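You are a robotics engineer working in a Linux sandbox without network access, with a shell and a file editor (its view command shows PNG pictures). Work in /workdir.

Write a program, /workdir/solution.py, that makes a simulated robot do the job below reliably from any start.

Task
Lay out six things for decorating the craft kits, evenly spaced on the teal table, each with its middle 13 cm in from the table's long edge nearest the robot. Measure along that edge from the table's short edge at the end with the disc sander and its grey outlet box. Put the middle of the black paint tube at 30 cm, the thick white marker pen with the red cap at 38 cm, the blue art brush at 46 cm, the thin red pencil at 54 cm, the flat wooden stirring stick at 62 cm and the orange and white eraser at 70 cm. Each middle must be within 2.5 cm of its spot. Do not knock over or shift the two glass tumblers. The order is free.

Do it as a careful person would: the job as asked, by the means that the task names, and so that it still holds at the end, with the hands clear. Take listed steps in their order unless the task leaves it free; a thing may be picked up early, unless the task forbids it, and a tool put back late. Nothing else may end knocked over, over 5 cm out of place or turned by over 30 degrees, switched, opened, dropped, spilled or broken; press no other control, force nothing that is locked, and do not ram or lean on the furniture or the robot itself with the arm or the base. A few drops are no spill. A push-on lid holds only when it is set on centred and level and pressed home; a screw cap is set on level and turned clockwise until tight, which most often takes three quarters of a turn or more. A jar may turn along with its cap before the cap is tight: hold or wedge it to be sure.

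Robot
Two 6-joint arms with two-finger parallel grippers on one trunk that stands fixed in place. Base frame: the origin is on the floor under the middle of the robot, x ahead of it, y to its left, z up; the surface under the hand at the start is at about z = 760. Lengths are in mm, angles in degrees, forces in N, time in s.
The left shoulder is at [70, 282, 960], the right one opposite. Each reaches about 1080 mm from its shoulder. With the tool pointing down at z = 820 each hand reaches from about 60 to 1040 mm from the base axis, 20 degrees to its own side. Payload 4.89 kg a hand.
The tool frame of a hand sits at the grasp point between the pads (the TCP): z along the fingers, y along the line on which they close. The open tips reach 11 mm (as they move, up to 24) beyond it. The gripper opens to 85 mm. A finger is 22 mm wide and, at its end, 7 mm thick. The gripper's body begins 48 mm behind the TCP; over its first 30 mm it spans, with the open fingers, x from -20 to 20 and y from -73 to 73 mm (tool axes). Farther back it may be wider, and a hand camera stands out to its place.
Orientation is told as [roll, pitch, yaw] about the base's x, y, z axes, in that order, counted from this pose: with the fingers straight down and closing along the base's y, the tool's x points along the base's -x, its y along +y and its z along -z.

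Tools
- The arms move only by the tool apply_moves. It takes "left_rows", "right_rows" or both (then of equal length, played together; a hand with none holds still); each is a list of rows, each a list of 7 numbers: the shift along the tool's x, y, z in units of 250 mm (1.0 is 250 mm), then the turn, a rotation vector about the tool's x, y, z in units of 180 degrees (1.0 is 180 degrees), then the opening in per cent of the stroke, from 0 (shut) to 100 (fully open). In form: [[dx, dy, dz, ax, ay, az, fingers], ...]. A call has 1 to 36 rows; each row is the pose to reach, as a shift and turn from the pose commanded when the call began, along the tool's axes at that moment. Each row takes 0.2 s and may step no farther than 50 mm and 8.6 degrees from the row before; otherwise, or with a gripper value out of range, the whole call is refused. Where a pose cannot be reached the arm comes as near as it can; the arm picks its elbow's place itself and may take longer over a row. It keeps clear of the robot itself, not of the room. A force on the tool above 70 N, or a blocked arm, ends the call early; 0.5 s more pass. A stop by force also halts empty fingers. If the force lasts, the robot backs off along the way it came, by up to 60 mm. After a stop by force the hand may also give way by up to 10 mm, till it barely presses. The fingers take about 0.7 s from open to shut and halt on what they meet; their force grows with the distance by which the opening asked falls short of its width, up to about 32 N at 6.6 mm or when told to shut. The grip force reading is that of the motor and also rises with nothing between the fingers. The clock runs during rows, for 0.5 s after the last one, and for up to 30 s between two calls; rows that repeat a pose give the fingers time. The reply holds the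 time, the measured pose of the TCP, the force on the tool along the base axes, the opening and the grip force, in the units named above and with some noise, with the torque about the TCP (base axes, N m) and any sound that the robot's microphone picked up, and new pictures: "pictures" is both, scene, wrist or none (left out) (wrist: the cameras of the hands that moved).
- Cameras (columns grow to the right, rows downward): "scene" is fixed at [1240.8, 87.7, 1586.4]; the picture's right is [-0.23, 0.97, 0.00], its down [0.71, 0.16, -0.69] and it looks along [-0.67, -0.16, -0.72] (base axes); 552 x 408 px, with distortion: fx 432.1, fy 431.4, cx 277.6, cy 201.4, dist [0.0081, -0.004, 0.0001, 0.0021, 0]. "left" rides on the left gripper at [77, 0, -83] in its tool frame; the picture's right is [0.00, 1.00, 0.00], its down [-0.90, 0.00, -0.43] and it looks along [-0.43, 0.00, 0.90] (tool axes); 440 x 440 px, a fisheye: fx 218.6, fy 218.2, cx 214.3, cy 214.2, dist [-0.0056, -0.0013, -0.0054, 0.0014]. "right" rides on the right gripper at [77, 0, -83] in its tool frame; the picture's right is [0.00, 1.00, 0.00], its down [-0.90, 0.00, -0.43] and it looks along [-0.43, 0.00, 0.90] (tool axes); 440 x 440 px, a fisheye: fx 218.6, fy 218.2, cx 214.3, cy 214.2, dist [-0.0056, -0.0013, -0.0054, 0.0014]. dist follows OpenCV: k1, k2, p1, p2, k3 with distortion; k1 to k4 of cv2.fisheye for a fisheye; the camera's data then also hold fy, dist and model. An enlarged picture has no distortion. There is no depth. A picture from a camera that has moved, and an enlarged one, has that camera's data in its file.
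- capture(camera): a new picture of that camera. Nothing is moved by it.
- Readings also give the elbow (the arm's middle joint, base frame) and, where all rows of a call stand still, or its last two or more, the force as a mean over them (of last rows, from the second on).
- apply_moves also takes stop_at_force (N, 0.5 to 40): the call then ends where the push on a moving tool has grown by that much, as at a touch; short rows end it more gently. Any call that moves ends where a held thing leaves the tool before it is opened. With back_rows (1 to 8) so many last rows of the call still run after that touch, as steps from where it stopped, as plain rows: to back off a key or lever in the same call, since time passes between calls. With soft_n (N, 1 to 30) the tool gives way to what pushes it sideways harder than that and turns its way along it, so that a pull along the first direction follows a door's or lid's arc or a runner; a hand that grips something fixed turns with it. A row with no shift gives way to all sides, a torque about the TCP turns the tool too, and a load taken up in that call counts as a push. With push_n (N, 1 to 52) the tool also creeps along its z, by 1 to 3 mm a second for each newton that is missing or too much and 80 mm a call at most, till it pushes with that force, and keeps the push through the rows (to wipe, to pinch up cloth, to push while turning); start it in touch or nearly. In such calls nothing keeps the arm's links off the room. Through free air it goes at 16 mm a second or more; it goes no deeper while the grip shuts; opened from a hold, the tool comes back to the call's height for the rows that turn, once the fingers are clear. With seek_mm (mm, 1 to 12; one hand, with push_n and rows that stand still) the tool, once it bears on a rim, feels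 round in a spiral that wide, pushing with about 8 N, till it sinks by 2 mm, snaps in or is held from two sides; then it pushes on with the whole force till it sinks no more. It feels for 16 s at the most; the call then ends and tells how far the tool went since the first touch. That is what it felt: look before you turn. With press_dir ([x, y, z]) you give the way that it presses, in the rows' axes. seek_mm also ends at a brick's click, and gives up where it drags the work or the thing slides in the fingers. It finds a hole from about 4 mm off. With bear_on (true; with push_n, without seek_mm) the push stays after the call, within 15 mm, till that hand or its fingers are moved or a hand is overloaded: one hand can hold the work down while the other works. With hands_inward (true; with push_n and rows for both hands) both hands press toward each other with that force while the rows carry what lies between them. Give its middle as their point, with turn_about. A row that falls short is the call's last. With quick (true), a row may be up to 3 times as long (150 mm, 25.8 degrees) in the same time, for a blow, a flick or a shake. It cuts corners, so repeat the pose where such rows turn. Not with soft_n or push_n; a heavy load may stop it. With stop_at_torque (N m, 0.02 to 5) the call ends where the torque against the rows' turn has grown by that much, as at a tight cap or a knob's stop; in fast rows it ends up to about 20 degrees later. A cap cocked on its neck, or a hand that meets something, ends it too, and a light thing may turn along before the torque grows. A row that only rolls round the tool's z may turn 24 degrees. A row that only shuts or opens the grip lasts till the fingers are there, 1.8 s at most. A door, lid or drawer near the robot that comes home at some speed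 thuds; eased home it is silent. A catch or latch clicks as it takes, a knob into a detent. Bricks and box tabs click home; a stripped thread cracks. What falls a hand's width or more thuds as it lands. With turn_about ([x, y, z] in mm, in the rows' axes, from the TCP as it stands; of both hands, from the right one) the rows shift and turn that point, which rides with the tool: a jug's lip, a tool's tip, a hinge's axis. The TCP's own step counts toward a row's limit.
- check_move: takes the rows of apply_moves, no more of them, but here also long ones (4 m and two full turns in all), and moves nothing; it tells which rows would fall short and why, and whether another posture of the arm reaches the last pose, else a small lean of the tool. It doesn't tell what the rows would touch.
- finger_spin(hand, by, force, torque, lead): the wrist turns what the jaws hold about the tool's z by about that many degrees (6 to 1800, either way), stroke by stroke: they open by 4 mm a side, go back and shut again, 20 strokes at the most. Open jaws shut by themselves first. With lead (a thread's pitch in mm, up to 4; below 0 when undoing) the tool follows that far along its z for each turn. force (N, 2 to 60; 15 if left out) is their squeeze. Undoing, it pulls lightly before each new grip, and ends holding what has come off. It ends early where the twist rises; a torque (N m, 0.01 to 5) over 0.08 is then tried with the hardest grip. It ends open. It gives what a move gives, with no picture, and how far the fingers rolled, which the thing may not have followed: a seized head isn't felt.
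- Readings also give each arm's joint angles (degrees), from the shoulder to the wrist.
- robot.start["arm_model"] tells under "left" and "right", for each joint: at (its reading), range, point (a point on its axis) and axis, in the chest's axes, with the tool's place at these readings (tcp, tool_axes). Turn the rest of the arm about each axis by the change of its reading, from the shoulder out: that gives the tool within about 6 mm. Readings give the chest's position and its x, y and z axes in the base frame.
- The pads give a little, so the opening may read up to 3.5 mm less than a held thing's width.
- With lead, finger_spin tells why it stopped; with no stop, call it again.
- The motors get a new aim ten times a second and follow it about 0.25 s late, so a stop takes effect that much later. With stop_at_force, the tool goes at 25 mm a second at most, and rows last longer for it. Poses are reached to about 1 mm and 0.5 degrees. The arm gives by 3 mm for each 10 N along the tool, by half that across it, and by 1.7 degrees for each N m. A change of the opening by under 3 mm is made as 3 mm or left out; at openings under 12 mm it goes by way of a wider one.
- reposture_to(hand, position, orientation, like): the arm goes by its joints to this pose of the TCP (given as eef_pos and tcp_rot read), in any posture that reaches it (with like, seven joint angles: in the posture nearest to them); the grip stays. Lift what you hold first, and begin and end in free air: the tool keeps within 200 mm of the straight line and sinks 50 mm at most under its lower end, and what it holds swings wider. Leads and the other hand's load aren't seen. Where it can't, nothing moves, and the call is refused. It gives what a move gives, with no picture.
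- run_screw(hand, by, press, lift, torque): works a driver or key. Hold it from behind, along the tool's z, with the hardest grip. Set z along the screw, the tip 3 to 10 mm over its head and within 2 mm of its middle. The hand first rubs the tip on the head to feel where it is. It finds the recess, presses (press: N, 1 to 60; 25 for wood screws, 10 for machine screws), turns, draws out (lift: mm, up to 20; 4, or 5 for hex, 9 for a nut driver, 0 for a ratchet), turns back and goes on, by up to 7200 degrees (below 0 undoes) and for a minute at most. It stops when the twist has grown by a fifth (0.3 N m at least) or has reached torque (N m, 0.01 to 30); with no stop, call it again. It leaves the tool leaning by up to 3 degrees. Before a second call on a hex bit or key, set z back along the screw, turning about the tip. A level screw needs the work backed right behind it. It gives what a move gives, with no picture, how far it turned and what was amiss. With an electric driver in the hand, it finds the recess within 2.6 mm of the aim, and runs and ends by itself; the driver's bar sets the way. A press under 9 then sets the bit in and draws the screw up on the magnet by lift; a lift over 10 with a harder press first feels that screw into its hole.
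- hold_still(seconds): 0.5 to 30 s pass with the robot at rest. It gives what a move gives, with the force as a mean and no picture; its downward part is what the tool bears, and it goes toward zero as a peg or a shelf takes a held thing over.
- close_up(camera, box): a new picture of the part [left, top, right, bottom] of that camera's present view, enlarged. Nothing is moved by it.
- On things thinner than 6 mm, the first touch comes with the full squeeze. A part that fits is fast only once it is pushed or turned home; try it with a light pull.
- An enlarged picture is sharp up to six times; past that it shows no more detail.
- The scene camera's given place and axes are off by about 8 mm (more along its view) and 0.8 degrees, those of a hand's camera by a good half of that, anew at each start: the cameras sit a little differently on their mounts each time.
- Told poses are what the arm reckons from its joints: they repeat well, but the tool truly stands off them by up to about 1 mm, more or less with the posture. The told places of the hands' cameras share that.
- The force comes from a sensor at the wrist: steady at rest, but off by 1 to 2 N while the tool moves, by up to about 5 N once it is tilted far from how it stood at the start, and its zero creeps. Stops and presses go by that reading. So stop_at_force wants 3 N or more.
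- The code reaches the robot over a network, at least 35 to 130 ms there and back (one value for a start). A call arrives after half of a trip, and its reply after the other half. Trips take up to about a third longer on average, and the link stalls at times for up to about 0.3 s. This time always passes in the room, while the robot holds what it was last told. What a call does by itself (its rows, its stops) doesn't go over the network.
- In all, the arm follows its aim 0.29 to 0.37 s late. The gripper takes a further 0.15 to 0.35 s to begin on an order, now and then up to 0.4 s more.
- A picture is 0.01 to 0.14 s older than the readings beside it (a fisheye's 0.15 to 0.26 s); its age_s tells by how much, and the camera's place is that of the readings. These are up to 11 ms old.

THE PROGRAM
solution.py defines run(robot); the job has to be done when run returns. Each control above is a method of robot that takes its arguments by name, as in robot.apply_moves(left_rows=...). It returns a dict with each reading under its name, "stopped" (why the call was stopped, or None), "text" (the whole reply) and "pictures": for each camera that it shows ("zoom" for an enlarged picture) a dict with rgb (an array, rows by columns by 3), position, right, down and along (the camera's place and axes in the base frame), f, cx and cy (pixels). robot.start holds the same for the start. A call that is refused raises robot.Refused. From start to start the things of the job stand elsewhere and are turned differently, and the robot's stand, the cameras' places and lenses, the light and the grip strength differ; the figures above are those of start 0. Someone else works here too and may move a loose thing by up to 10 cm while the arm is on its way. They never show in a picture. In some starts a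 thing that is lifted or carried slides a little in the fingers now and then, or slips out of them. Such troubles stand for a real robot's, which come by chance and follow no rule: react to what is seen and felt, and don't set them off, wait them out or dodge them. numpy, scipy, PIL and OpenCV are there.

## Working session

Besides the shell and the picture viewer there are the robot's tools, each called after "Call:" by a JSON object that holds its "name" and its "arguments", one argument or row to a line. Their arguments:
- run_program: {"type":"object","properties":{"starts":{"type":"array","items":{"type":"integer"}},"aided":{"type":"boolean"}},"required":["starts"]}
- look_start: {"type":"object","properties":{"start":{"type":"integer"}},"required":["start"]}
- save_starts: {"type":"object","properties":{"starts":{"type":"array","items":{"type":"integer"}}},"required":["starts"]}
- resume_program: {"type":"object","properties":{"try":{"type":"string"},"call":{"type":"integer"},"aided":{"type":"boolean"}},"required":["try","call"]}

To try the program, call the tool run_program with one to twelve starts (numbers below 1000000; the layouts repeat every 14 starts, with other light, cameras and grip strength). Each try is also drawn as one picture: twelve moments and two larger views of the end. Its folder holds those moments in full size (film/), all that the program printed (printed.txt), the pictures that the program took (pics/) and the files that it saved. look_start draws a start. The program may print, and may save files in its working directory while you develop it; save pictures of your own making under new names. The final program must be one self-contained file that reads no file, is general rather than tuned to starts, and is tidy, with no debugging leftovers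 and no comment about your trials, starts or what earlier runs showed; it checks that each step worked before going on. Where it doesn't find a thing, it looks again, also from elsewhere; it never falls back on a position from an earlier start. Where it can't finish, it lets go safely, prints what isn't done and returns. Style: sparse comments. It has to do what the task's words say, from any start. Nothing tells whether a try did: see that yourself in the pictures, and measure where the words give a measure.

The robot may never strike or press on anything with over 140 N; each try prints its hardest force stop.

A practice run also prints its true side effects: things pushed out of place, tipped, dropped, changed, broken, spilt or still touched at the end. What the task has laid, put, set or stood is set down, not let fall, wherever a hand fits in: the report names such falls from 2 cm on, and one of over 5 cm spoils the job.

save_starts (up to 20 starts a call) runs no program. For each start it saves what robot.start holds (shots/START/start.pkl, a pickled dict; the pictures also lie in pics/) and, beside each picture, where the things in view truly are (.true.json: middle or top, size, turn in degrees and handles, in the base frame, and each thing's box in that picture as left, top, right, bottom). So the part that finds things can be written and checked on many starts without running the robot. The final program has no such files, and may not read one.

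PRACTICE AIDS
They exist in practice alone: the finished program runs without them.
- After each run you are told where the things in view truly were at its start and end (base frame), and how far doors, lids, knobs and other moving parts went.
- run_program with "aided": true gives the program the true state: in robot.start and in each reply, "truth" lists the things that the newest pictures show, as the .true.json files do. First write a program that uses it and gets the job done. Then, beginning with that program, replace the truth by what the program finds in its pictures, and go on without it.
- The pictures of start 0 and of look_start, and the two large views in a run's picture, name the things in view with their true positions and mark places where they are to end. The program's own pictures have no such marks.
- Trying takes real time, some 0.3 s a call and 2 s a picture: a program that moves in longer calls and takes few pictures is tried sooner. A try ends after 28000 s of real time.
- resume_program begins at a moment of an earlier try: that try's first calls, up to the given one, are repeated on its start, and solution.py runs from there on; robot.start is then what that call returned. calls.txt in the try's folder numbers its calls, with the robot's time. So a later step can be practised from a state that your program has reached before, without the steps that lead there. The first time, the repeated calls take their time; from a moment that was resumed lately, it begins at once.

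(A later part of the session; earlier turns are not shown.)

```bash
cd /workdir && cat build.sh && cat src/1_head.py src/2_vision.py
```

```text
#!/bin/bash
cd /workdir
cat src/1_head.py src/2_vision.py src/3_arm.py src/4_scene.py src/5_job.py > prog.py
if [ "$1" = dev ]; then cat prog.py src/9_dev.py > solution.py; else cp prog.py solution.py; fi
python3 -c "import ast;ast.parse(open('solution.py').read())" && wc -l solution.py
"""Lay out six craft things in an evenly spaced row on the teal table.

Lengths are in mm and angles in degrees. A pose on the table is (x, y, yaw) in the base frame.
"""
import itertools
from collections import Counter, namedtuple
from functools import cache

import cv2
import numpy as np
from scipy import fft, ndimage, optimize
from scipy.spatial.transform import Rotation

ROW_INSET = 130
GOOD_ENOUGH = 10
NOMINAL_TOP = 760
GLASS_RADIUS, GLASS_HEIGHT = 40, 92

TEAL = (110, 160, 158)

# sure: the match score that counts as found. holds: where along it to grip, best first.
# parts: (from, to, width at from, width at to, colour) along the thing.
Kind = namedtuple("Kind", "spot length width height sure weights holds parts")
KINDS = {
    "paint tube": Kind(300, 139, 35, 32, .53, (.6, 1, 1), (0, -15, 15, -28, 30, -55), (
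        (-70, -50, 26, 30, (63, 71, 85)), (-50, -41, 30, 30, (97, 99, 96)),
        (-41, 70, 32, 34, (58, 66, 73)), (-41, -24, 16, 16, (111, 142, 115)))),
    "marker pen": Kind(380, 135, 19, 18, .55, (1.4, 1, 1), (0, -15, 10, -30, 33, -45, 45, -56, 56), (
        (-68, -60, 17, 17, (166, 108, 110)), (-60, 20, 17.5, 17.5, (205, 228, 228)),
        (20, 68, 19, 18, (160, 82, 90)))),
    "art brush": Kind(460, 225, 9, 9, .56, (.6, 1, 1), (10, 25, -10, 42, -28, -45, 66), (
        (-112, 0, 3.5, 8, (82, 114, 152)), (0, 54, 8.5, 8.5, (82, 114, 158)),
        (54, 85, 7, 6, (115, 135, 140)), (85, 113, 7, 3, (112, 95, 60)))),
    "pencil": Kind(540, 172, 8, 8, .55, (.3, 1, .6), (0, -15, 15, -30, 30, -45, 45, -60, 60), (
        (-86, -77, 7, 7, (162, 128, 127)), (-77, -62, 7, 7, (190, 208, 208)),
        (-62, 73, 7.5, 7.5, (120, 74, 76)), (73, 88, 7, 1, (125, 110, 90)))),
    "stirring stick": Kind(620, 150, 18, 2, .66, (1.6, 1, 1), (0, -15, 15, -30, 30, -45, 45, -60, 60), (
        (-75, 44, 18, 18, (199, 191, 160)), (44, 76, 18, 18, (178, 190, 196)))),
    "eraser": Kind(700, 62, 22, 12, .55, (1.2, 1, 1), (-3, -12, 10, -20, 20), (
        (-31, -28, 22, 22, (175, 165, 140)), (-28, 10, 22, 22, (188, 118, 70)),
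        (10, 31, 22, 22, (188, 197, 191)))),
}


def wrap(angle):
    return (angle + 180) % 360 - 180


def apart(a, b):
    return np.hypot(a[0] - b[0], a[1] - b[1])


def heading(yaw):
    return np.array([np.cos(np.radians(yaw)), np.sin(np.radians(yaw))])


def lay(pose, along, across):
    """Points given along and across a pose, as (x, y) in the base frame."""
    c, s = heading(pose[2])
    return np.stack([pose[0] + along * c - across * s, pose[1] + along * s + across * c], -1)


def at_height(xy, z):
    xy = np.asarray(xy, float)
    return np.concatenate([xy, np.full(xy.shape[:-1] + (1,), z)], -1)


def grid(along, across):
    return np.meshgrid(along, across, indexing="ij")


def spine_distance(xy, pose, half):
    """Distance of points from the line that runs `half` each way from a pose."""
    c, s = heading(pose[2])
    dx, dy = xy[..., 0] - pose[0], xy[..., 1] - pose[1]
    return np.hypot(np.maximum(abs(dx * c + dy * s) - half, 0), dy * c - dx * s)


class Table(namedtuple("Table", "corner yaw top")):
    """`inset` counts from the near long edge, `run` from the short edge on the robot's left."""

    def point(self, inset, run):
        return lay((*self.corner, self.yaw), inset, -np.asarray(run))

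    def measure(self, xy):
        c, s = heading(self.yaw)
        dx, dy = xy[..., 0] - self.corner[0], xy[..., 1] - self.corner[1]
        return dx * c + dy * s, dx * s - dy * c

    def covers(self, xy, margin=0):
        return np.minimum(*self.measure(xy)) > margin

    def spot(self, name):
        return self.point(ROW_INSET, KINDS[name].spot)


# ---------------------------------------------------------------- seeing

def features(rgb):
    """Log brightness and two log colour ratios: light and colour cast only shift them."""
    r, g, b = np.moveaxis(np.log(np.asarray(rgb, "f4") + 20), -1, 0)
    return np.stack([.45 * g, r - g, 1.5 * (b - g)], -1)


def cloth_colour(pixels):
    """The table's features, taken from the most teal half of the brighter pixels."""
    pixels = pixels[pixels[:, 0] > np.percentile(pixels[:, 0], 25)]
    return np.median(pixels[pixels[:, 1] <= np.median(pixels[:, 1])], 0)


def contrast(image, cloth):
    """How features differ from the cloth's, with strong colours and glare toned down."""
    return (.6 * np.tanh((image - cloth) / .6)).astype("f4")


def tip_length(gap):
    """How far the finger tips stand out beyond the TCP."""
    return np.interp(gap, (0, 17, 29, 42, 59, 85), (23.8, 24.1, 23.6, 22.1, 18.9, 10.8))


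class View:
    """A picture from a hand's fisheye camera, which sits `mount` (tool axes) off its told place."""

    def __init__(self, picture, tcp, axes, gap, mount):
        self.picture, self.tcp, self.axes, self.gap = picture, tcp, axes, gap
        self.rgb = picture["rgb"]
        self.eye = picture["position"] + axes @ mount
        self.frame = np.array([picture["right"], picture["down"], picture["along"]])
        self.clear = self.unhidden()
        image = features(cv2.GaussianBlur(self.rgb, (0, 0), .6))
        self.contrast = contrast(image, cloth_colour(image[self.clear > 0][::7]))

    def unhidden(self):
        """The pixels inside the lens's circle that the gripper leaves free."""
        p = self.picture
        rows, cols = np.indices(self.rgb.shape[:2])
        clear = (np.hypot(cols - p["cx"], rows - p["cy"]) < 1.05 * p["f"]).astype("u1")
        clear[[0, -1]] = clear[:, [0, -1]] = 0
        tips = np.array(self.pixels(self.tcp + self.axes @ [11, 0, tip_length(self.gap)]))
        slot = self.gap / 310
        half = np.array([(0, .38), (slot, .38), (slot, -.03), (slot + .17, -.03), (slot + .33, .15),
                         (slot + .58, .15), (1.4, .65), (1.4, 1.4), (0, 1.4)])
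        for side in (1, -1):
            cv2.fillPoly(clear, [(half * [side, 1] * p["f"] + tips).astype("i4")], 0)
        return clear

    def remounted(self, mount):
        return View(self.picture, self.tcp, self.axes, self.gap, mount)

    def pixels(self, points):
        p, q = self.picture, (points - self.eye) @ self.frame.T
        radius = np.maximum(np.hypot(q[..., 0], q[..., 1]), 1e-6)
        angle = np.arctan2(radius, q[..., 2])
        scale = angle * np.polyval([*p["dist"][3::-1], 1], np.minimum(angle, 1.3) ** 2) / radius
        return ((p["cx"] + p["f"] * scale * q[..., 0]).astype("f4"),
                (p["cy"] + p["fy"] * scale * q[..., 1]).astype("f4"))

    def sample(self, xy, z):
        """The contrast at a 2-D array of points on a level plane, and which of them are in sight."""
        u, v = self.pixels(at_height(xy, z))
        return (cv2.remap(self.contrast, u, v, cv2.INTER_LINEAR),
                cv2.remap(self.clear, u, v, cv2.INTER_NEAREST) > 0)

    def slant(self, xy, z):
        return np.linalg.norm(np.asarray(xy)[..., :2] - self.eye[:2], axis=-1) / (self.eye[2] - z)

    def shows(self, name, pose, z, max_slant):
        footprint = lay(pose, *template(name, 1.5, 1.3)[:2])
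        return self.slant(pose, z) < max_slant and self.sample(footprint, z)[1].mean() > .9


def mount_shift(views):
    """How far a camera sits from its told place (tool axes), from the outline of the open pads."""
    view = views[0]
    inner, end = view.gap / 2 + .4, 10.8
    outer = inner + 6.8
    edges = (((11, inner + 1, end), (11, outer - 1, end), (0, 0, 1.2)),
             ((9, inner, end), (-6, inner, end - .5), (0, -.8, 0)),
             ((-11, inner, end - 5), (-11, inner, end - 32), (0, -.8, 0)),
             ((11, outer, end - 1), (11, outer, end - 6), (0, .8, 0)))
    points = np.concatenate([np.linspace(a, b, 8) for a, b, _ in edges])
    normals = np.repeat([n for _, _, n in edges], 8, 0)
    points, normals = (np.r_[a, a * [1, -1, 1]] for a in (points, normals))
    green = np.percentile([v.rgb[..., 1] for v in views], 75, axis=0)
    green = cv2.GaussianBlur(green, (0, 0), .7)
    origin = view.tcp + view.eye - view.picture["position"]
    best = np.zeros(3)
    for span, step in ((12, 1), (1, .2)):
        steps = np.arange(-span, span + step / 2, step)
        shifts = best + np.stack(np.meshgrid(steps, steps, steps), -1).reshape(-1, 1, 3)
        outside, inside = (
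            ndimage.map_coordinates(green, view.pixels(origin + (p - shifts) @ view.axes.T)[::-1], order=1)
            for p in (points + normals, points - normals))
        best = shifts[((outside - inside) / (outside + inside + 60)).mean(1).argmax(), 0]
    return best


def find_table(views, top):
    """The corner where the near long edge meets the left short edge, or None."""
    step = 2
    xs, ys = np.arange(100, 1000, step), np.arange(-500, 1000, step)
    xy = np.dstack(grid(xs, ys))
    rises = np.zeros((2,) + xy.shape[:2])
    for view in views:
        seen, clear = view.sample(xy, top)
        clear = ndimage.binary_erosion(clear & (view.slant(xy, top) < 1.4), iterations=5)
        teal = np.clip((.29 - seen[..., 1]) / .17, 0, 1) * np.clip((seen[..., 0] + .41) / .22, 0, 1)
        for axis, sign in ((0, 1), (1, -1)):
            rise = sign * ndimage.gaussian_filter(teal, 1.2, order=(1 - axis, axis))
            rises[axis] += rise * clear
    lines = []
    for axis, rise in enumerate(rises):
        strong = rise > .04
        points, weights, best = xy[strong], np.minimum(rise[strong], .5), (0, 0, 0)
        if not len(points):
            return None
        for yaw in np.arange(-20, 20, .2) if axis == 0 else [lines[0][1]]:
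            offset = points @ heading(yaw + 90 * axis) + 1500
            votes = np.bincount(offset.astype(int), weights, 3000)
            votes = ndimage.gaussian_filter1d(votes, 1.5)
            best = max(best, (votes.max(), yaw, votes.argmax() + .5 - 1500))
        if best[0] < 5:
            return None
        lines.append(best)
    (_, yaw, inward), (_, _, leftward) = lines
    return Table(lay((0, 0, yaw), inward, leftward), yaw, top)


@cache
def template(name, step, blur):
    """A thing painted on bare cloth: the grid along and across it, and its contrast there."""
    kind, fine = KINDS[name], 4
    halves = [int(np.ceil((size / 2 + 8) / step)) for size in (kind.length, kind.width)]
    along, across = grid(*[(np.arange(fine * (2 * n + 1)) + .5) / fine * step - (n + .5) * step
                           for n in halves])
    image = np.full(along.shape + (3,), TEAL, "f4")
    for a, b, width_a, width_b, colour in kind.parts:
        width = np.interp(along, (a, b), (width_a, width_b))
        image[(along >= a) & (along < b) & (abs(across) < width / 2)] = colour
    image = cv2.GaussianBlur(image, (0, 0), blur * fine / step)
    image = cv2.resize(image, None, fx=1 / fine, fy=1 / fine, interpolation=cv2.INTER_AREA)
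    return (*grid(*[np.arange(-n, n + 1) * step for n in halves]), contrast(features(image), features(TEAL)))


def likeness(product, energy, model_energy):
    """A correlation that is 1 for the same pattern at the same strength."""
    return 2 * product / (energy + model_energy)


Match = namedtuple("Match", "name pose score seen slant")


def compare(patch, model, weights):
    patch, model = (patch - patch.mean(0)) * weights, (model - model.mean(0)) * weights
    return likeness((patch * model).sum(), (patch ** 2).sum(), (model ** 2).sum())


def refine(view, table, name, pose):
    """Fit a thing's template near a pose; `seen` is the share of it that is in sight."""
    kind = KINDS[name]
    along, across, model = template(name, 1.5, 1.3)
    z = table.top + kind.height / 2
    xy = lay(pose, along, across)
    used = view.sample(xy, z)[1]
    used &= table.covers(xy, 6) | (abs(along) < kind.length / 2 - 8) & table.covers(xy, -15)
    if used.mean() < .25:
        return Match(name, np.array(pose), 0, 0, view.slant(pose, z))
    points, wanted = (along[used][None], across[used][None]), model[used]
    simplex = np.asarray(pose) + np.r_[np.zeros((1, 3)), np.diag([4, 4, 2.5])]
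    fit = optimize.minimize(
        lambda p: -compare(view.sample(lay(p, *points), z)[0][0], wanted, kind.weights), pose,
        method="Nelder-Mead", options={"initial_simplex": simplex, "xatol": .1, "fatol": 1e-4, "maxfev": 200})
    # The worst part counts as much as the whole, so that half a likeness does not pass.
    patch, clear = view.sample(lay(fit.x, along, across), z)
    third = kind.length / 6
    parts = (along < -third, abs(along) <= third, along > third, across <= 0, across >= 0)
    worst = min((compare(patch[part & used], model[part & used], kind.weights)
                 for part in parts if used[part].mean() > .3), default=0)
    return Match(name, fit.x, (worst - fit.fun) / 2, clear.mean(), view.slant(fit.x, z))


PLAN_CELLS, PLAN_STEP, PLAN_RADIUS = 288, 3, 370


@cache
def kernels(name):
    """A coarse template's size, weights, energy and spectra (as it is, and end for end)."""
    model = template(name, PLAN_STEP, 2.4)[2]
    weights = np.square(KINDS[name].weights, dtype="f4")
    model = model - model.mean((0, 1))
    rows, cols = model.shape[:2]
    spectra = []
    for flip in (1, -1):
        canvas = np.zeros((3, PLAN_CELLS, PLAN_CELLS), "f4")
        canvas[:, :rows, :cols] = np.moveaxis(model[::flip] * weights, -1, 0)
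        spectra.append(fft.rfft2(np.roll(canvas, (-(rows // 2), -(cols // 2)), (1, 2))).conj())
    return (cols, rows), weights, (model ** 2 * weights).sum(), spectra


def search(view, table, names):
    """The best few matches of each thing anywhere in a view."""
    half = PLAN_CELLS // 2
    steps = (np.arange(PLAN_CELLS) - half) * PLAN_STEP
    middle = (view.eye + view.tcp)[:2] / 2
    xy = lay((*middle, 0), *grid(steps, steps))
    plan, clear = view.sample(xy, table.top + 6)
    inside = np.hypot(*grid(steps, steps)) < PLAN_RADIUS
    clear &= inside & table.covers(xy, 4) & (view.slant(xy, table.top) < 1.4)
    plan = cv2.GaussianBlur(plan * clear[..., None], (0, 0), .5)
    leads = {name: [] for name in names}
    for yaw in range(0, 180, 5):
        spin = cv2.getRotationMatrix2D((half, half), -yaw, 1)
        planes = np.array(cv2.split(cv2.warpAffine(plan, spin, plan.shape[:2])))
        spectrum = fft.rfft2(planes)
        for name in names:
            size, weights, model_energy, spectra = kernels(name)
            energy = size[0] * size[1] * sum(weight * (cv2.blur(plane ** 2, size) - cv2.blur(plane, size) ** 2)
                                             for weight, plane in zip(weights, planes))
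            for turn, kernel in zip((0, 180), spectra):
                score = inside * likeness(fft.irfft2((spectrum * kernel).sum(0)), energy, model_energy)
                for _ in range(2):
                    i, j = np.unravel_index(score.argmax(), score.shape)
                    leads[name].append((score[i, j], (*lay((*middle, yaw), steps[i], steps[j]), yaw + turn)))
                    score[max(i - 20, 0):i + 20, max(j - 4, 0):j + 5] = 0
    matches = []
    for name in names:
        tried = []
        for score, pose in sorted(leads[name], reverse=True):
            repeat = any(apart(pose, p) < 15 and abs(wrap(pose[2] - p[2])) < 90 for p in tried)
            if score > .4 and len(tried) < 6 and not repeat:
                tried.append(pose)
                matches.append(refine(view, table, name, pose))
    return matches


def same_place(name, pose, other, other_pose):
    """Whether two matches explain the same patch of table."""
    def share(a, pose_a, b, pose_b):
        spine = lay(pose_a, np.linspace(-.5, .5, 15) * KINDS[a].length, 0)
        reach = max(KINDS[a].width, KINDS[b].width) / 2 + 1
        return (spine_distance(spine, pose_b, KINDS[b].length / 2) < reach).mean()
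    return max(share(name, pose, other, other_pose), share(other, other_pose, name, pose)) > .5


def assign(matches, known):
    """Give each thing its best match, no patch serving twice; `known` poses are already taken."""
    def merit(match):
        return match.score + .3 * match.seen - .08 * match.slant + KINDS[match.name].length / 800

    taken, chosen = dict(known), {}
    for match in sorted(matches, key=merit, reverse=True):
        name = match.name
        if name in taken or match.score < KINDS[name].sure or match.seen < .8 or match.slant > 1.15:
            continue
        if not any(same_place(name, match.pose, *other) for other in taken.items()):
            taken[name], chosen[name] = match.pose, match
    return chosen


def find_glasses(views, table, least):
    """Middles of the dark rings that the tumblers' rims make at their height."""
    step = 2
    xy = table.point(*grid(np.arange(-40, 760, step), np.arange(-40, 1400, step)))
    z = table.top + GLASS_HEIGHT
    radius = np.hypot(*grid(*[np.arange(-24, 25) * step] * 2))
    ring = np.exp(-((radius - (GLASS_RADIUS - 1.5)) / 1.5) ** 2).astype("f4")
    ring /= ring.sum()
    total, weight = np.zeros((2,) + xy.shape[:2])
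    for view in views:
        seen, clear = view.sample(xy, z)
        light = seen[..., 0]
        clear &= (view.slant(xy, z) < 1.5) & (light > -.43)
        line = cv2.morphologyEx(light, cv2.MORPH_BLACKHAT, cv2.getStructuringElement(cv2.MORPH_ELLIPSE, (5, 5)))
        line = cv2.dilate(np.clip(line / .06 - .3, 0, 1), np.ones((2, 2)))
        line -= cv2.blur(line, (11, 11))
        total += cv2.filter2D((line * clear).astype("f4"), -1, ring)
        weight += cv2.filter2D(clear.astype("f4"), -1, ring)
    score = total / (weight + .6)
    glasses = []
    while len(glasses) < 2 and score.max() > least:
        glasses.append(xy[np.unravel_index(score.argmax(), score.shape)])
        score[np.linalg.norm(xy - glasses[-1], axis=2) < 70] = 0
    return glasses
```

```bash
cd /workdir && cat src/3_arm.py src/4_scene.py
```

```text
# ---------------------------------------------------------------- moving

OPEN = 85
HOVER, TRANSIT, LOOKOUT = 150, 200, 250


def hand_axes(yaw, pitch=0, roll=0):
    return Rotation.from_euler("xyz", [roll, pitch, yaw], degrees=True).as_matrix() * [-1, 1, -1]


@cache
def hand_outline(gap):
    """Points on the fingers, the gripper's body and the camera, in tool axes."""
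    pad, tip = gap / 2, tip_length(gap)
    corners = np.array([(11, pad, tip), (11, pad + 7.5, tip), (11, pad + 7.5, tip - 9),
                        (11, pad + 14, tip - 13), (14, pad + 15, tip - 35), (20, pad + 31, tip - 47),
                        (20, 70, -66), (20, 70, -82)])
    edge = np.concatenate([np.linspace(a, b, 3, endpoint=False) for a, b in zip(corners, corners[1:])])
    fingers = [edge * [x, y, 1] for x in (-1, 0, 1) for y in (-1, 1)]
    body = at_height(np.dstack(grid(np.linspace(-65, 100, 8), np.linspace(-30, 30, 4))), -76)
    return np.concatenate([*fingers, body.reshape(-1, 3)])


class Arm:
    def __init__(self, robot, side):
        self.robot, self.side = robot, side
        self.base = np.add(robot.start["chest position"], robot.start["arm_model"][side]["point"][0])
        self.opening, self.parked, self.mount = OPEN, False, np.zeros(3)
        self.read(robot.start)

    def read(self, reply):
        roll, pitch, self.yaw = reply[f"{self.side}_tcp_rot"]
        self.axes = hand_axes(self.yaw, pitch, roll)
        self.tcp = np.array(reply[f"{self.side}_eef_pos"], float)
        self.gap = reply[f"{self.side}_finger_gap"]
        self.stopped = reply["stopped"]

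    def play(self, steps, **options):
        rows = [[*step, self.opening / OPEN * 100] for step in steps]
        self.read(self.robot.apply_moves(**{f"{self.side}_rows": rows}, **options))

    def move(self, tcp, axes, step=45, **options):
        """Go in a straight line; tells whether the hand got there unhindered."""
        self.parked = False
        shift = self.axes.T @ (tcp - self.tcp)
        turn = Rotation.from_matrix(self.axes.T @ axes).as_rotvec(degrees=True)
        count = int(min(max(np.linalg.norm(shift) / step, np.linalg.norm(turn) / 8) + 1, 36))
        self.play([np.r_[shift / 250, turn / 180] * (k + 1) / count for k in range(count)], **options)
        return not self.stopped and np.linalg.norm(tcp - self.tcp) < 4

    def feel(self, tcp, axes, force=4):
        return self.move(tcp, axes, step=4, stop_at_force=force)

    def set_fingers(self, opening):
        self.opening = opening
        self.play([np.zeros(6)] * 3)

    def overreach(self, tcp, axes):
        wrist = tcp - 242 * axes[:, 2] - self.base
        return np.hypot(*wrist[:2]) - np.hypot(np.sqrt(max(808 ** 2 - wrist[2] ** 2, 0)) + 100, 133)

    def nearest(self, xy, z, axes):
        """The reachable point closest to the given one, at its height."""
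        tcp, outward = at_height(xy, z), (xy - self.base[:2]) / apart(xy, self.base)
        return tcp - max(self.overreach(tcp, axes), 0) * at_height(outward, 0)

    def rise(self, z):
        if self.tcp[2] < z - 5:
            self.move(self.nearest(self.tcp[:2], z, self.axes), self.axes)

    def travel(self, xy, z, yaw, safe_z):
        """Go up, across with the fingers open, and down."""
        height, axes = max(z, safe_z), hand_axes(yaw)
        self.rise(height)
        self.opening = OPEN
        if self.move(self.nearest(xy, height, axes), axes) and z < height:
            self.move(self.nearest(xy, z, axes), axes)

    def park(self):
        if not self.parked:
            z = self.base[2] + 130
            self.travel(self.base[:2] + [320, np.copysign(150, self.base[1])], z, 0, z)
            self.parked = True

    def look(self):
        if self.opening == OPEN and self.gap < OPEN - 1:
            self.set_fingers(OPEN)
        picture = self.robot.capture(camera=self.side)["pictures"][self.side]
        return View(picture, self.tcp, self.axes, self.gap, self.mount)


class Grip(namedtuple("Grip", "arm name hold flip pitch gap")):
    """A way to hold a thing: `hold` along it, turned from it by `flip`, leaning by `pitch`.

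    A stance is the pose on the table of the pads' lowest edge.
    """

    def stance(self, pose):
        return np.array([*lay(pose, self.hold, 0), wrap(pose[2] + self.flip)])

    def edge(self):
        return np.array([-11 * np.sign(self.pitch), 0, tip_length(self.gap)])

    def target(self, stance, z):
        axes = hand_axes(stance[2], self.pitch)
        return at_height(stance[:2], z) - axes @ self.edge(), axes

    def edge_now(self):
        return self.arm.tcp + self.arm.axes @ self.edge()

    def load_now(self):
        yaw = self.arm.yaw - self.flip
        return np.array([*(self.edge_now()[:2] - self.hold * heading(yaw)), yaw])

    def holding(self):
        kind, arm = KINDS[self.name], self.arm
        return (max(.35 * kind.width, 2) < arm.gap < kind.width + 6
                and "left the tool" not in (arm.stopped or ""))

    def hand_points(self):
        return (hand_outline(self.gap) - self.edge()) @ hand_axes(0, self.pitch).T

    def load_points(self):
        kind = KINDS[self.name]
        along, across = grid(np.linspace(-.5, .5, 15) * kind.length - self.hold,
                             np.array([-.5, 0, .5]) * kind.width)
        return at_height(lay((0, 0, self.flip), along, across), 0).reshape(-1, 3)


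# ---------------------------------------------------------------- planning

SANDER_END, SANDER_END_HEIGHT = 215, 145
LIFTS = {30: 0, 43: 2, 115: 14}
EASY, TIGHT = 5, 20
FLAT = 5

Plan = namedtuple("Plan", "cost grip goal route lift")


class Scene:
    """Where the table, the things and the glasses are believed to be."""

    def __init__(self, views, table):
        self.views, self.table = views, table
        self.things, self.last_seen = {}, {}
        self.glasses, self.touches, self.attempts = [], [], []

    def update(self, views):
        table = self.table

        def shown(name, max_slant):
            return any(v.shows(name, self.things[name].pose, table.top, max_slant) for v in views)

        wanted = [name for name in KINDS if name not in self.things or shown(name, 1.1)]
        matches = [match for view in views for match in search(view, table, wanted)]
        matches += [refine(view, table, name, self.things[name].pose)
                    for view in views for name in wanted if name in self.things]
        found = assign(matches, {n: m.pose for n, m in self.things.items() if n not in wanted})
        for name in wanted:
            old, new = self.things.get(name), found.get(name)
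            if new and (not old or new.slant < old.slant + .15
                        or apart(new.pose, old.pose) > 4 + 12 * new.slant):
                self.things[name], self.last_seen[name] = new, new.pose
            elif old and not new and shown(name, .7):
                del self.things[name]
        for glass in find_glasses(views, table, .18 if len(views) > 1 else .23):
            if all(apart(glass, old) > 12 for old in self.glasses):
                self.glasses = [old for old in self.glasses if apart(glass, old) > 130] + [glass]

    def expect(self, name, pose):
        self.things[name], self.last_seen[name] = Match(name, pose, 0, 0, np.inf), pose

    def touched(self, height):
        """The lowest of the fingers' touches is the table's top."""
        self.touches.append(height)
        top = min(self.touches)
        if len(self.touches) > 1 and abs(top - self.table.top) > 3:
            self.table = find_table(self.views, top) or self.table._replace(top=top)

    def in_place(self, name, within=GOOD_ENOUGH):
        match = self.things.get(name)
        return bool(match) and match.slant < .8 and apart(match.pose, self.table.spot(name)) < within

    def tried_grips(self, name):
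        """The grips that have already failed on a thing where it lies now."""
        return [grip for grip, pose in self.attempts
                if grip.name == name and apart(pose, self.things[name].pose) < 8]

    def risk(self, name, points, paths, lift=0):
        """How near points come to all but the named thing; `paths` is an array (..., stances, 3)."""
        xy = lay(np.moveaxis(np.asarray(paths), -1, 0)[..., None], points[:, 0], points[:, 1])
        z = points[:, 2] + lift

        def room(pose, length, width, height):
            low = z < height + 25
            beside = spine_distance(xy[..., low, :], pose, (length - width) / 2) - width / 2
            return np.maximum(beside, z[low] - height).min((-1, -2), initial=25)

        run = self.table.measure(xy[..., z < SANDER_END_HEIGHT, :])[1]
        total = (SANDER_END - run.min((-1, -2), initial=SANDER_END)) / 10
        for glass in self.glasses:
            gap = room((*glass, 0), 2 * GLASS_RADIUS, 2 * GLASS_RADIUS, GLASS_HEIGHT)
            total += np.where(gap < 6, np.inf, np.maximum(22 - gap, 0) ** 2 / 16)
        for other, match in self.things.items():
            if other != name:
                kind = KINDS[other]
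                gap = room(match.pose, kind.length + kind.width / 2, kind.width, kind.height)
                total += np.clip(8 - gap, 0, 12) ** 2 / 4
        return total

    def grips(self, arms, name, goal):
        """Each way to take a thing and set it down at the goal, with its cost."""
        kind, pose, top = KINDS[name], self.things[name].pose, self.table.top
        # Upright pads ride over a flat thing; leaning, their corners catch its edges.
        pitches = {-25: 0, -33: 1, 25: 2} if kind.height < FLAT else {0: 0, -20: 2, 20: 2.5, -33: 4, 33: 4.5}
        flips = [flip for flip in (0, 180) if abs(wrap(pose[2] + flip - self.table.yaw)) < 110]
        for arm, hold, flip, pitch, slack in itertools.product(arms, kind.holds, flips, pitches, (18, 9)):
            grip = Grip(arm, name, hold, flip, pitch, kind.width + slack)
            start, end = grip.stance(pose), grip.stance((*goal, self.table.yaw - flip))
            overreach = max(arm.overreach(*grip.target(s, top + HOVER - 25)) for s in (start, end))
            if overreach > 0:
                continue
            hand = grip.hand_points()
            cost = (self.risk(name, hand, [start]) + self.risk(name, np.r_[hand, grip.load_points()], [end])
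                    + pitches[pitch] + abs(hold - kind.holds[0]) / 25 + .8 * (slack < 18)
                    + .4 * arm.parked + max(overreach + 60, 0) / 40
                    + sum(4 * np.exp(-abs(hold - g.hold) / 25) + (pitch == g.pitch) + (arm is g.arm)
                          for g in self.tried_grips(name)))
            if np.isfinite(cost):
                yield cost, grip, start, end

    def route(self, grip, start, end):
        """A low way from one stance to another, straight or with one bend: (cost, stances, lift)."""
        points = np.r_[grip._replace(gap=KINDS[grip.name].width).hand_points(), grip.load_points()]
        middle = (start + end) / 2
        places = self.table.point(*grid(np.arange(110, 500, 40), np.arange(240, 900, 40))).reshape(-1, 2)
        bends = [bend for bend in at_height(places, middle[2])
                 if apart(bend, start) + apart(bend, end) < apart(start, end) + 300
                 and grip.arm.overreach(*grip.target(bend, self.table.top + HOVER)) < 0]
        best = (np.inf, None, None)
        for vias, (lift, dislike) in itertools.product(([middle], [middle] + bends), LIFTS.items()):
            if best[0] > dislike + .5:
                vias = np.array(vias)
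                legs = [np.linspace(a, b, 16, axis=1)[:, 1:] for a, b in ((start, vias), (vias, end))]
                paths = np.concatenate(legs, 1)
                detour = apart(vias.T, start) + apart(vias.T, end) - apart(start, end)
                costs = self.risk(grip.name, points, paths, lift) + detour / 200 + dislike
                k = costs.argmin()
                if costs[k] < best[0]:
                    best = (costs[k], [vias[k], end] if k else [end], lift)
        return best

    def plan(self, arms, name, goal):
        best = Plan(np.inf, None, goal, None, None)
        for cost, grip, start, end in sorted(self.grips(arms, name, goal), key=lambda g: g[0])[:4]:
            if cost + 1 < best.cost:
                extra, route, lift = self.route(grip, start, end)
                if cost + extra < best.cost:
                    best = Plan(cost + extra, grip, goal, route, lift)
        return best

    def free_place(self, name):
        """The roomiest place behind the row, for a thing that has to wait."""
        places = self.table.point(*grid((350, 390), np.arange(340, 650, 20))).reshape(-1, 2)
        grip = Grip(None, name, 0, 0, 0, KINDS[name].width + 30)
        stances = at_height(places, self.table.yaw)[:, None]
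        risks = self.risk(name, np.r_[grip.hand_points(), grip.load_points()], stances)
        return places[(risks + apart(places.T, places.mean(0)) / 500).argmin()]

    def next_plan(self, arms, names):
        """The first easy move to a spot; failing that the cheapest, or one that clears the way."""
        plans = []
        for name in names:
            plans.append(self.plan(arms, name, self.table.spot(name)))
            if plans[-1].cost < EASY:
                return plans[-1]
        for name, direct in zip(names, list(plans)):
            pose, kind = self.things[name].pose, KINDS[name]
            in_way = any(spine_distance(self.table.spot(n), pose, kind.length / 2 + 80) < 45
                         for n in names if n != name)
            if direct.cost > TIGHT and (in_way or not direct.grip):
                aside = self.plan(arms, name, self.free_place(name))
                if apart(aside.goal, pose) > 30:
                    plans.append(aside._replace(cost=aside.cost + TIGHT))
        return min(plans, key=lambda plan: plan.cost)
```

```bash
cd /workdir && cat src/5_job.py src/9_dev.py src/8_scramble.py; cat sh.py t10.py
```

```text
# ---------------------------------------------------------------- the job

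SWEEP = {"left": ((540, 480), (780, 480), (790, 270), (540, 270), (560, 60), (800, 60)),
         "right": ((790, -150), (570, -160), (700, -330), (540, -420))}
SWEEP_SHIFTS = ((0, 0), (-70, 90), (40, -50))
MAX_TRIES, MAX_HUNTS = 12, 3


class Job:
    def __init__(self, robot):
        self.arms = [Arm(robot, "left"), Arm(robot, "right")]
        self.scene, self.held, self.raised = None, None, 0
        self.tries, self.hunts = Counter(), Counter()

    @property
    def top(self):
        return self.scene.table.top if self.scene else NOMINAL_TOP

    def view_from(self, arm, xy, height, yaw=0):
        for other in self.arms:
            if other is not arm:
                other.park()
        arm.travel(np.asarray(xy[:2]), self.top + height, yaw, self.top + TRANSIT)
        return arm.look()

    def look_at(self, xy, height, arm=None, yaw=0):
        arm = arm or min(self.arms, key=lambda a: apart(a.base, xy) + 60 * a.parked)
        self.scene.update([self.view_from(arm, xy, height, yaw)])

    def sweep(self, shift):
        views = []
        for arm in self.arms:
            own = [self.view_from(arm, np.add(xy, shift), LOOKOUT) for xy in SWEEP[arm.side]]
            if not self.scene:
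                arm.mount = mount_shift(own)
                own = [view.remounted(arm.mount) for view in own]
            views += own
        return views

    def survey(self):
        """Find the table, the glasses and the things, sweeping again from elsewhere if need be."""
        views = []
        for shift in SWEEP_SHIFTS:
            views += self.sweep(shift)
            table = find_table(views, self.top)
            if table:
                self.scene = Scene(views, table)
                self.scene.update(views)
                if len(self.scene.glasses) >= 2 and len(self.scene.things) == len(KINDS):
                    break
        return bool(self.scene)

    def hunt(self, name):
        """Look for a thing around where it was last seen, then everywhere."""
        scene = self.scene
        if name in scene.last_seen:
            inset, run = scene.table.measure(scene.last_seen[name])
            for inward, along in ((90, 0), (40, 110), (40, -110), (-50, 0)):
                if name not in scene.things:
                    self.look_at(scene.table.point(np.clip(inset + inward, 80, 470), run + along), LOOKOUT)
        if name not in scene.things:
            self.hunts[name] += 1
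            scene.update(self.sweep(SWEEP_SHIFTS[self.hunts[name] % len(SWEEP_SHIFTS)]))

    def between_fingers(self, grip, pose):
        fit = refine(grip.arm.look(), self.scene.table, grip.name, pose)
        return fit.seen < .35 or fit.score > .35 and apart(fit.pose, pose) < 12

    def pick(self, grip, pose):
        """Come down until the fingers touch either side of the thing, look, and shut them."""
        arm, stance, kind = grip.arm, grip.stance(pose), KINDS[grip.name]
        if not arm.move(*grip.target(stance, self.top + HOVER - 25)):
            return False
        arm.set_fingers(grip.gap)
        if not arm.feel(*grip.target(stance, self.top + 45), force=5):
            return False
        if arm.feel(*grip.target(stance, self.top - 20)) or not arm.stopped:
            return False
        height = grip.edge_now()[2]
        self.scene.touched(height)
        # A high touch is at first taken for a blocked finger; if it recurs, the thing lies on something.
        failures = len(self.scene.tried_grips(grip.name))
        self.raised = max(height - self.top, 0)
        if self.raised > 4 + 7 * min(failures, 3):
            return False
        if kind.height >= FLAT:
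            arm.move(*grip._replace(gap=kind.width).target(stance, height + 1))
        if not failures and not self.between_fingers(grip, pose):
            return False
        self.held = grip
        arm.set_fingers(0)
        return grip.holding()

    def carry(self, grip, route, lift):
        z = self.top + max(lift, self.raised + 20)
        tight = any(self.scene.table.measure(stance)[1] < SANDER_END + 60 for stance in route)
        guard = {"stop_at_force": 6} if tight else {}
        for leg, stance in enumerate(route):
            arrived = grip.arm.move(*grip.target(stance, z), step=30 if leg else 12, **guard)
            if not (arrived and grip.holding()):
                return False
        return True

    def lower(self, grip):
        """Feel down with the held thing; False if it comes to rest on top of something."""
        def height():
            return grip.edge_now()[2] - self.top

        for force, slack in ((4, 0), (9, self.raised + 5)):
            if grip.holding() and height() > slack + 1.5:
                grip.arm.feel(grip.arm.tcp - [0, 0, height() + 6], grip.arm.axes, force)
        return not grip.holding() or height() < self.raised + 12

    def let_go(self):
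        grip, self.held = self.held, None
        if grip:
            grip.arm.set_fingers(max(grip.gap, min(grip.arm.gap + 8, OPEN)))

    def transfer(self, plan):
        """Look closely at a thing, take it to the goal, and look at the result."""
        scene, arm, name = self.scene, plan.grip.arm, plan.grip.name
        before = scene.things[name].pose
        self.look_at(before, HOVER, arm, wrap(before[2] + plan.grip.flip))
        if name not in scene.things or scene.in_place(name) or apart(scene.things[name].pose, before) > 25:
            return
        pose = scene.things[name].pose
        cost, grip, _, route, lift = scene.plan([arm], name, plan.goal)
        if cost > plan.cost + EASY:
            return
        picked = self.pick(grip, pose)
        scene.attempts.append((grip, pose))
        if picked:
            route = [grip.stance(pose), *route]
            arrived = self.carry(grip, route, lift)
            if not self.lower(grip) and arrived:
                self.carry(grip, route[::-1], lift)
                self.lower(grip)
            pose = grip.load_now()
        self.let_go()
        arm.rise(self.top + HOVER)
        scene.expect(name, pose)
        self.look_at(pose, HOVER, arm, arm.yaw)

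    def step(self):
        """Do one thing toward the finished row; tells whether there was anything left to try."""
        scene = self.scene
        for name in KINDS:
            if name not in scene.things and self.hunts[name] < MAX_HUNTS:
                self.hunt(name)
                return True
        names = [n for n in KINDS if n in scene.things and not scene.in_place(n) and self.tries[n] < MAX_TRIES]
        if not names:
            return False
        plan = scene.next_plan(self.arms, names)
        name = plan.grip.name if plan.grip else names[0]
        self.tries[name] += 1
        if plan.grip:
            self.transfer(plan)
        else:
            self.look_at(scene.things[name].pose, TRANSIT)
        return True

    def inspect_row(self):
        for run in (620, 380):
            self.look_at(self.scene.table.point(ROW_INSET + 50, run), TRANSIT)

    def work(self):
        for arm in self.arms:
            arm.rise(self.top + LOOKOUT)
        if not self.survey():
            return
        inspected = False
        for _ in range(150):
            if self.step():
                inspected = False
            elif inspected:
                return
            else:
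                self.inspect_row()
                inspected = True

    def retire(self):
        if self.held:
            self.lower(self.held)
            self.let_go()
        for arm in self.arms:
            arm.rise(self.top + HOVER)
            arm.park()

    def report(self):
        if not self.scene:
            print("Not done: the table's corner was not found, so nothing was moved.")
            return
        undone = [name for name in KINDS if not self.scene.in_place(name, 20)]
        for name in undone:
            print(f"Not done: the {name} " + ("is not on its spot." if name in self.scene.things else "was not found."))
        if not undone:
            print("All six things are on their spots.")


def run(robot):
    job = Job(robot)
    try:
        job.work()
    except Exception as error:
        print(f"Stopped early: {error!r}")
    job.retire()
    job.report()


# ---- dev only
import pickle, time
_run = run
def run(robot):
    DATA, TR, LOG, JOB = [], {}, open('log.txt', 'w'), []
    def log(*a):
        print(*a, file=LOG)
    def say(*a):
        print(*a); log(*a)
    def truth(r):
        for t in r.get('truth', []):
            n = t['name']
            if 'kit' in n or 'cord' in n or 'bag' in n or 'yaw' not in t: continue
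            held = JOB and JOB[-1].held and JOB[-1].held.name
            if n in TR and n != held and np.linalg.norm(np.array(t['centre']) - TR[n]['centre']) > 3.5:
                say('  MOVED', n, TR[n]['centre'], TR[n]['yaw'], '->', t['centre'], t['yaw'], t['tilt'])
            TR[n] = t
    truth(robot.start)
    read0, look0, init0, up0, tr0 = Arm.read, Arm.look, Job.__init__, Scene.update, Job.transfer
    def read(s, r):
        read0(s, r); truth(r)
        log('   ', r['clock'], s.side, r[s.side + '_eef_pos'], r[s.side + '_tcp_rot'], s.gap, r[s.side + '_contact_force'], (r['stopped'] or '')[:110])
        if r['stopped'] and 'changed by as much' not in r['stopped']: say('  STOP', r['clock'], r['stopped'][:120])
    Arm.read = read
    cap0 = robot.capture
    class Rb:
        def __getattr__(s, k): return getattr(robot, k)
        def capture(s, **k):
            r = cap0(**k); truth(r); return r
    def look(s):
        v = look0(s); p = dict(v.picture); p['png'] = cv2.imencode('.png', p.pop('rgb'))[1]
        DATA.append(dict(tag=str(len(DATA)), side=s.side, pic=p, truth=dict(TR), tcp=s.tcp, R=s.axes, gap=s.gap, mount=s.mount))
        log('  look', len(DATA) - 1)
        return v
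    Arm.look = look
    def init(s, r):
        init0(s, r); JOB.append(s)
    Job.__init__ = init
    def update(s, views):
        old = dict(s.things); og = list(s.glasses); up0(s, views)
        for n in KINDS:
            m = s.things.get(n)
            if m is None: say('  lost', n, 'look', len(DATA) - 1)
            elif m is not old.get(n):
                e = (m.pose[:2] - TR[n]['centre'][:2]).round(1) if n in TR else ''
                log('  seen', n, m.pose.round(1), 'score %.2f seen %.2f slant %.2f' % m[2:], e)
                if n in old and apart(m.pose, old[n].pose) > 8: say('  jump', n, old[n].pose.round(), '->', m.pose.round(), '%.2f' % m.score, 'look', len(DATA) - 1)
        if len(og) != len(s.glasses) or any(a is not b for a, b in zip(og, s.glasses)):
            say('  glasses', [g.round().tolist() for g in s.glasses], 'table', s.table.corner.round(1), round(s.table.yaw, 1))
    Scene.update = update
    pick0, still0, carry0, lower0 = Job.pick, Job.between_fingers, Job.carry, Job.lower
    plan0 = Scene.plan
    LAST = []
    def plan(s, *a):
        t = time.time(); p = plan0(s, *a); LAST[:] = [p]
        log('  plan', a[1], round(float(p.cost), 1), p.grip and (p.grip.arm.side, *p.grip[2:]), p.lift, p.route and np.round(p.route).tolist(), '%.1fs' % (time.time() - t))
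        return p
    Scene.plan = plan
    def pick(s, grip, pose):
        ok = pick0(s, grip, pose); p = LAST[0]
        say(grip.name, grip.arm.side[0], *grip[2:], 'cost %.1f' % p.cost, 'legs', len(p.route), 'lift', p.lift, 'ok' if ok else 'FAILED z %.1f' % grip.edge_now()[2], grip.arm.gap)
        return ok
    Job.pick = pick
    def still(s, grip, pose):
        global refine
        r0 = refine
        def rf(*a):
            f = r0(*a); log('  low', grip.name, (f.pose - pose).round(1), 'score %.2f seen %.2f' % f[2:4]); return f
        refine = rf
        try: return still0(s, grip, pose)
        finally: refine = r0
    Job.between_fingers = still
    def carry(s, grip, *a):
        ok = carry0(s, grip, *a)
        if not ok: say('  CARRY FAILED', grip.arm.tcp, grip.arm.gap, grip.arm.stopped)
        return ok
    Job.carry = carry
    try:
        _run(Rb())
    finally:
        if JOB and JOB[-1].scene:
            sc = JOB[-1].scene
            say('touches', np.round(sc.touches, 1).tolist(), 'looks', len(DATA))
        pickle.dump(DATA, open('data.pkl', 'wb')); LOG.close()


# ---- dev only: scramble first
_run_clean = run
SCEN = {
 (305, 398): [('art brush', 420, 480, 180), ('marker pen', 130, 460, 180), ('art brush', 135, 378, 180), ('pencil', 330, 560, 110), ('stirring stick', 400, 765, 185)],
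 (266, 415): [('marker pen', 285, 322, 180), ('eraser', 165, 790, 170), ('paint tube', 175, 905, 165), ('pencil', 370, 490, 215)],
 (307, 255): [('marker pen', 335, 170, 170), ('art brush', 350, 500, 180), ('stirring stick', 300, 630, 225), ('eraser', 200, 600, 100)],
 (358, 429): [('paint tube', 70, 957, 175), ('pencil', 510, 545, 180), ('stirring stick', 500, 640, 170), ('eraser', 130, 545, 180)],
}
def run(robot):
    job = Job(robot)
    for arm in job.arms: arm.rise(1010)
    job.survey(); sc = job.scene
    u, v = sc.table.measure(sc.things['marker pen'].pose)
    todo = SCEN[min(SCEN, key=lambda k: apart(k, (u, v)))]
    st0 = Grip.stance
    for name, u, v, yaw in todo:
        goal = sc.table.point(u, v)
        def stance(s, pose):
            return st0(s, (*goal, yaw) if apart(pose, goal) < 1e-6 else pose)
        Grip.stance = stance
        for k in range(3):
            if name not in sc.things: break
            plan = sc.plan(job.arms, name, goal)
            if not plan.grip: print('no plan', name); break
            job.transfer(plan)
            if name in sc.things and apart(sc.things[name].pose, goal) < 15: break
    Grip.stance = st0
    job.retire()
    print('=== scrambled')
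    r = robot.hold_still(seconds=.5)
    class Rb:
        start = {**robot.start, **r}
        def __getattr__(s, k): return getattr(robot, k)
    _run_clean(Rb())
import sys,cv2; from dv import data; from m import mont
ims=[]
for a in sys.argv[1:]:
    r,ks=a.split(':'); D=data(r)
    for k in ks.split(','):
        im=D[int(k)]['pic']['rgb'].copy(); cv2.putText(im,r[4:]+':'+k,(5,430),0,.6,(255,255,0),1); ims.append(im)
mont(ims,'v/a.png',min(4,len(ims)))
from prog import *; from dv import data; from m import mont
import sys
def load(run):
    D=data(run); M={}
    for side,k in (('left',6),('right',4)):
        M[side]=mount_shift([View(d['pic'],d['tcp'],d['R'],d['gap'],np.zeros(3)) for d in D if d['side']==side][:k])
    for d in D:
        d['view']=View(d['pic'],d['tcp'],d['R'],d['gap'],M[d['side']]); d['run']=run; d['mount']=M[d['side']]
        if 'craft table' in d['truth']:
            c=d['truth']['craft table']['centre']; d['table']=Table(np.array([c[0]-676,c[1]+1100.]),0,760)
    return D
def rect(d,n,k=1.0,H=(70,40)):
    t=d['truth'][n]; p=(*t['centre'][:2],t['yaw']); a,b=grid(np.arange(-H[0],H[0],.5/k),np.arange(-H[1],H[1],.5/k))
    u,v=d['view'].pixels(at_height(lay(p,-a,-b),760+KINDS[n].height/2)); return cv2.remap(d['view'].rgb,u,v,cv2.INTER_LINEAR)
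if __name__=='__main__':
    ims=[]
    for r,ks in (('010_start16',(7,24,27)),('010_start26',(7,10,21,25,27))):
        D=load(r); ims+=[rect(D[k],'eraser') for k in ks]
    mont(ims,'v/a.png',8)
```

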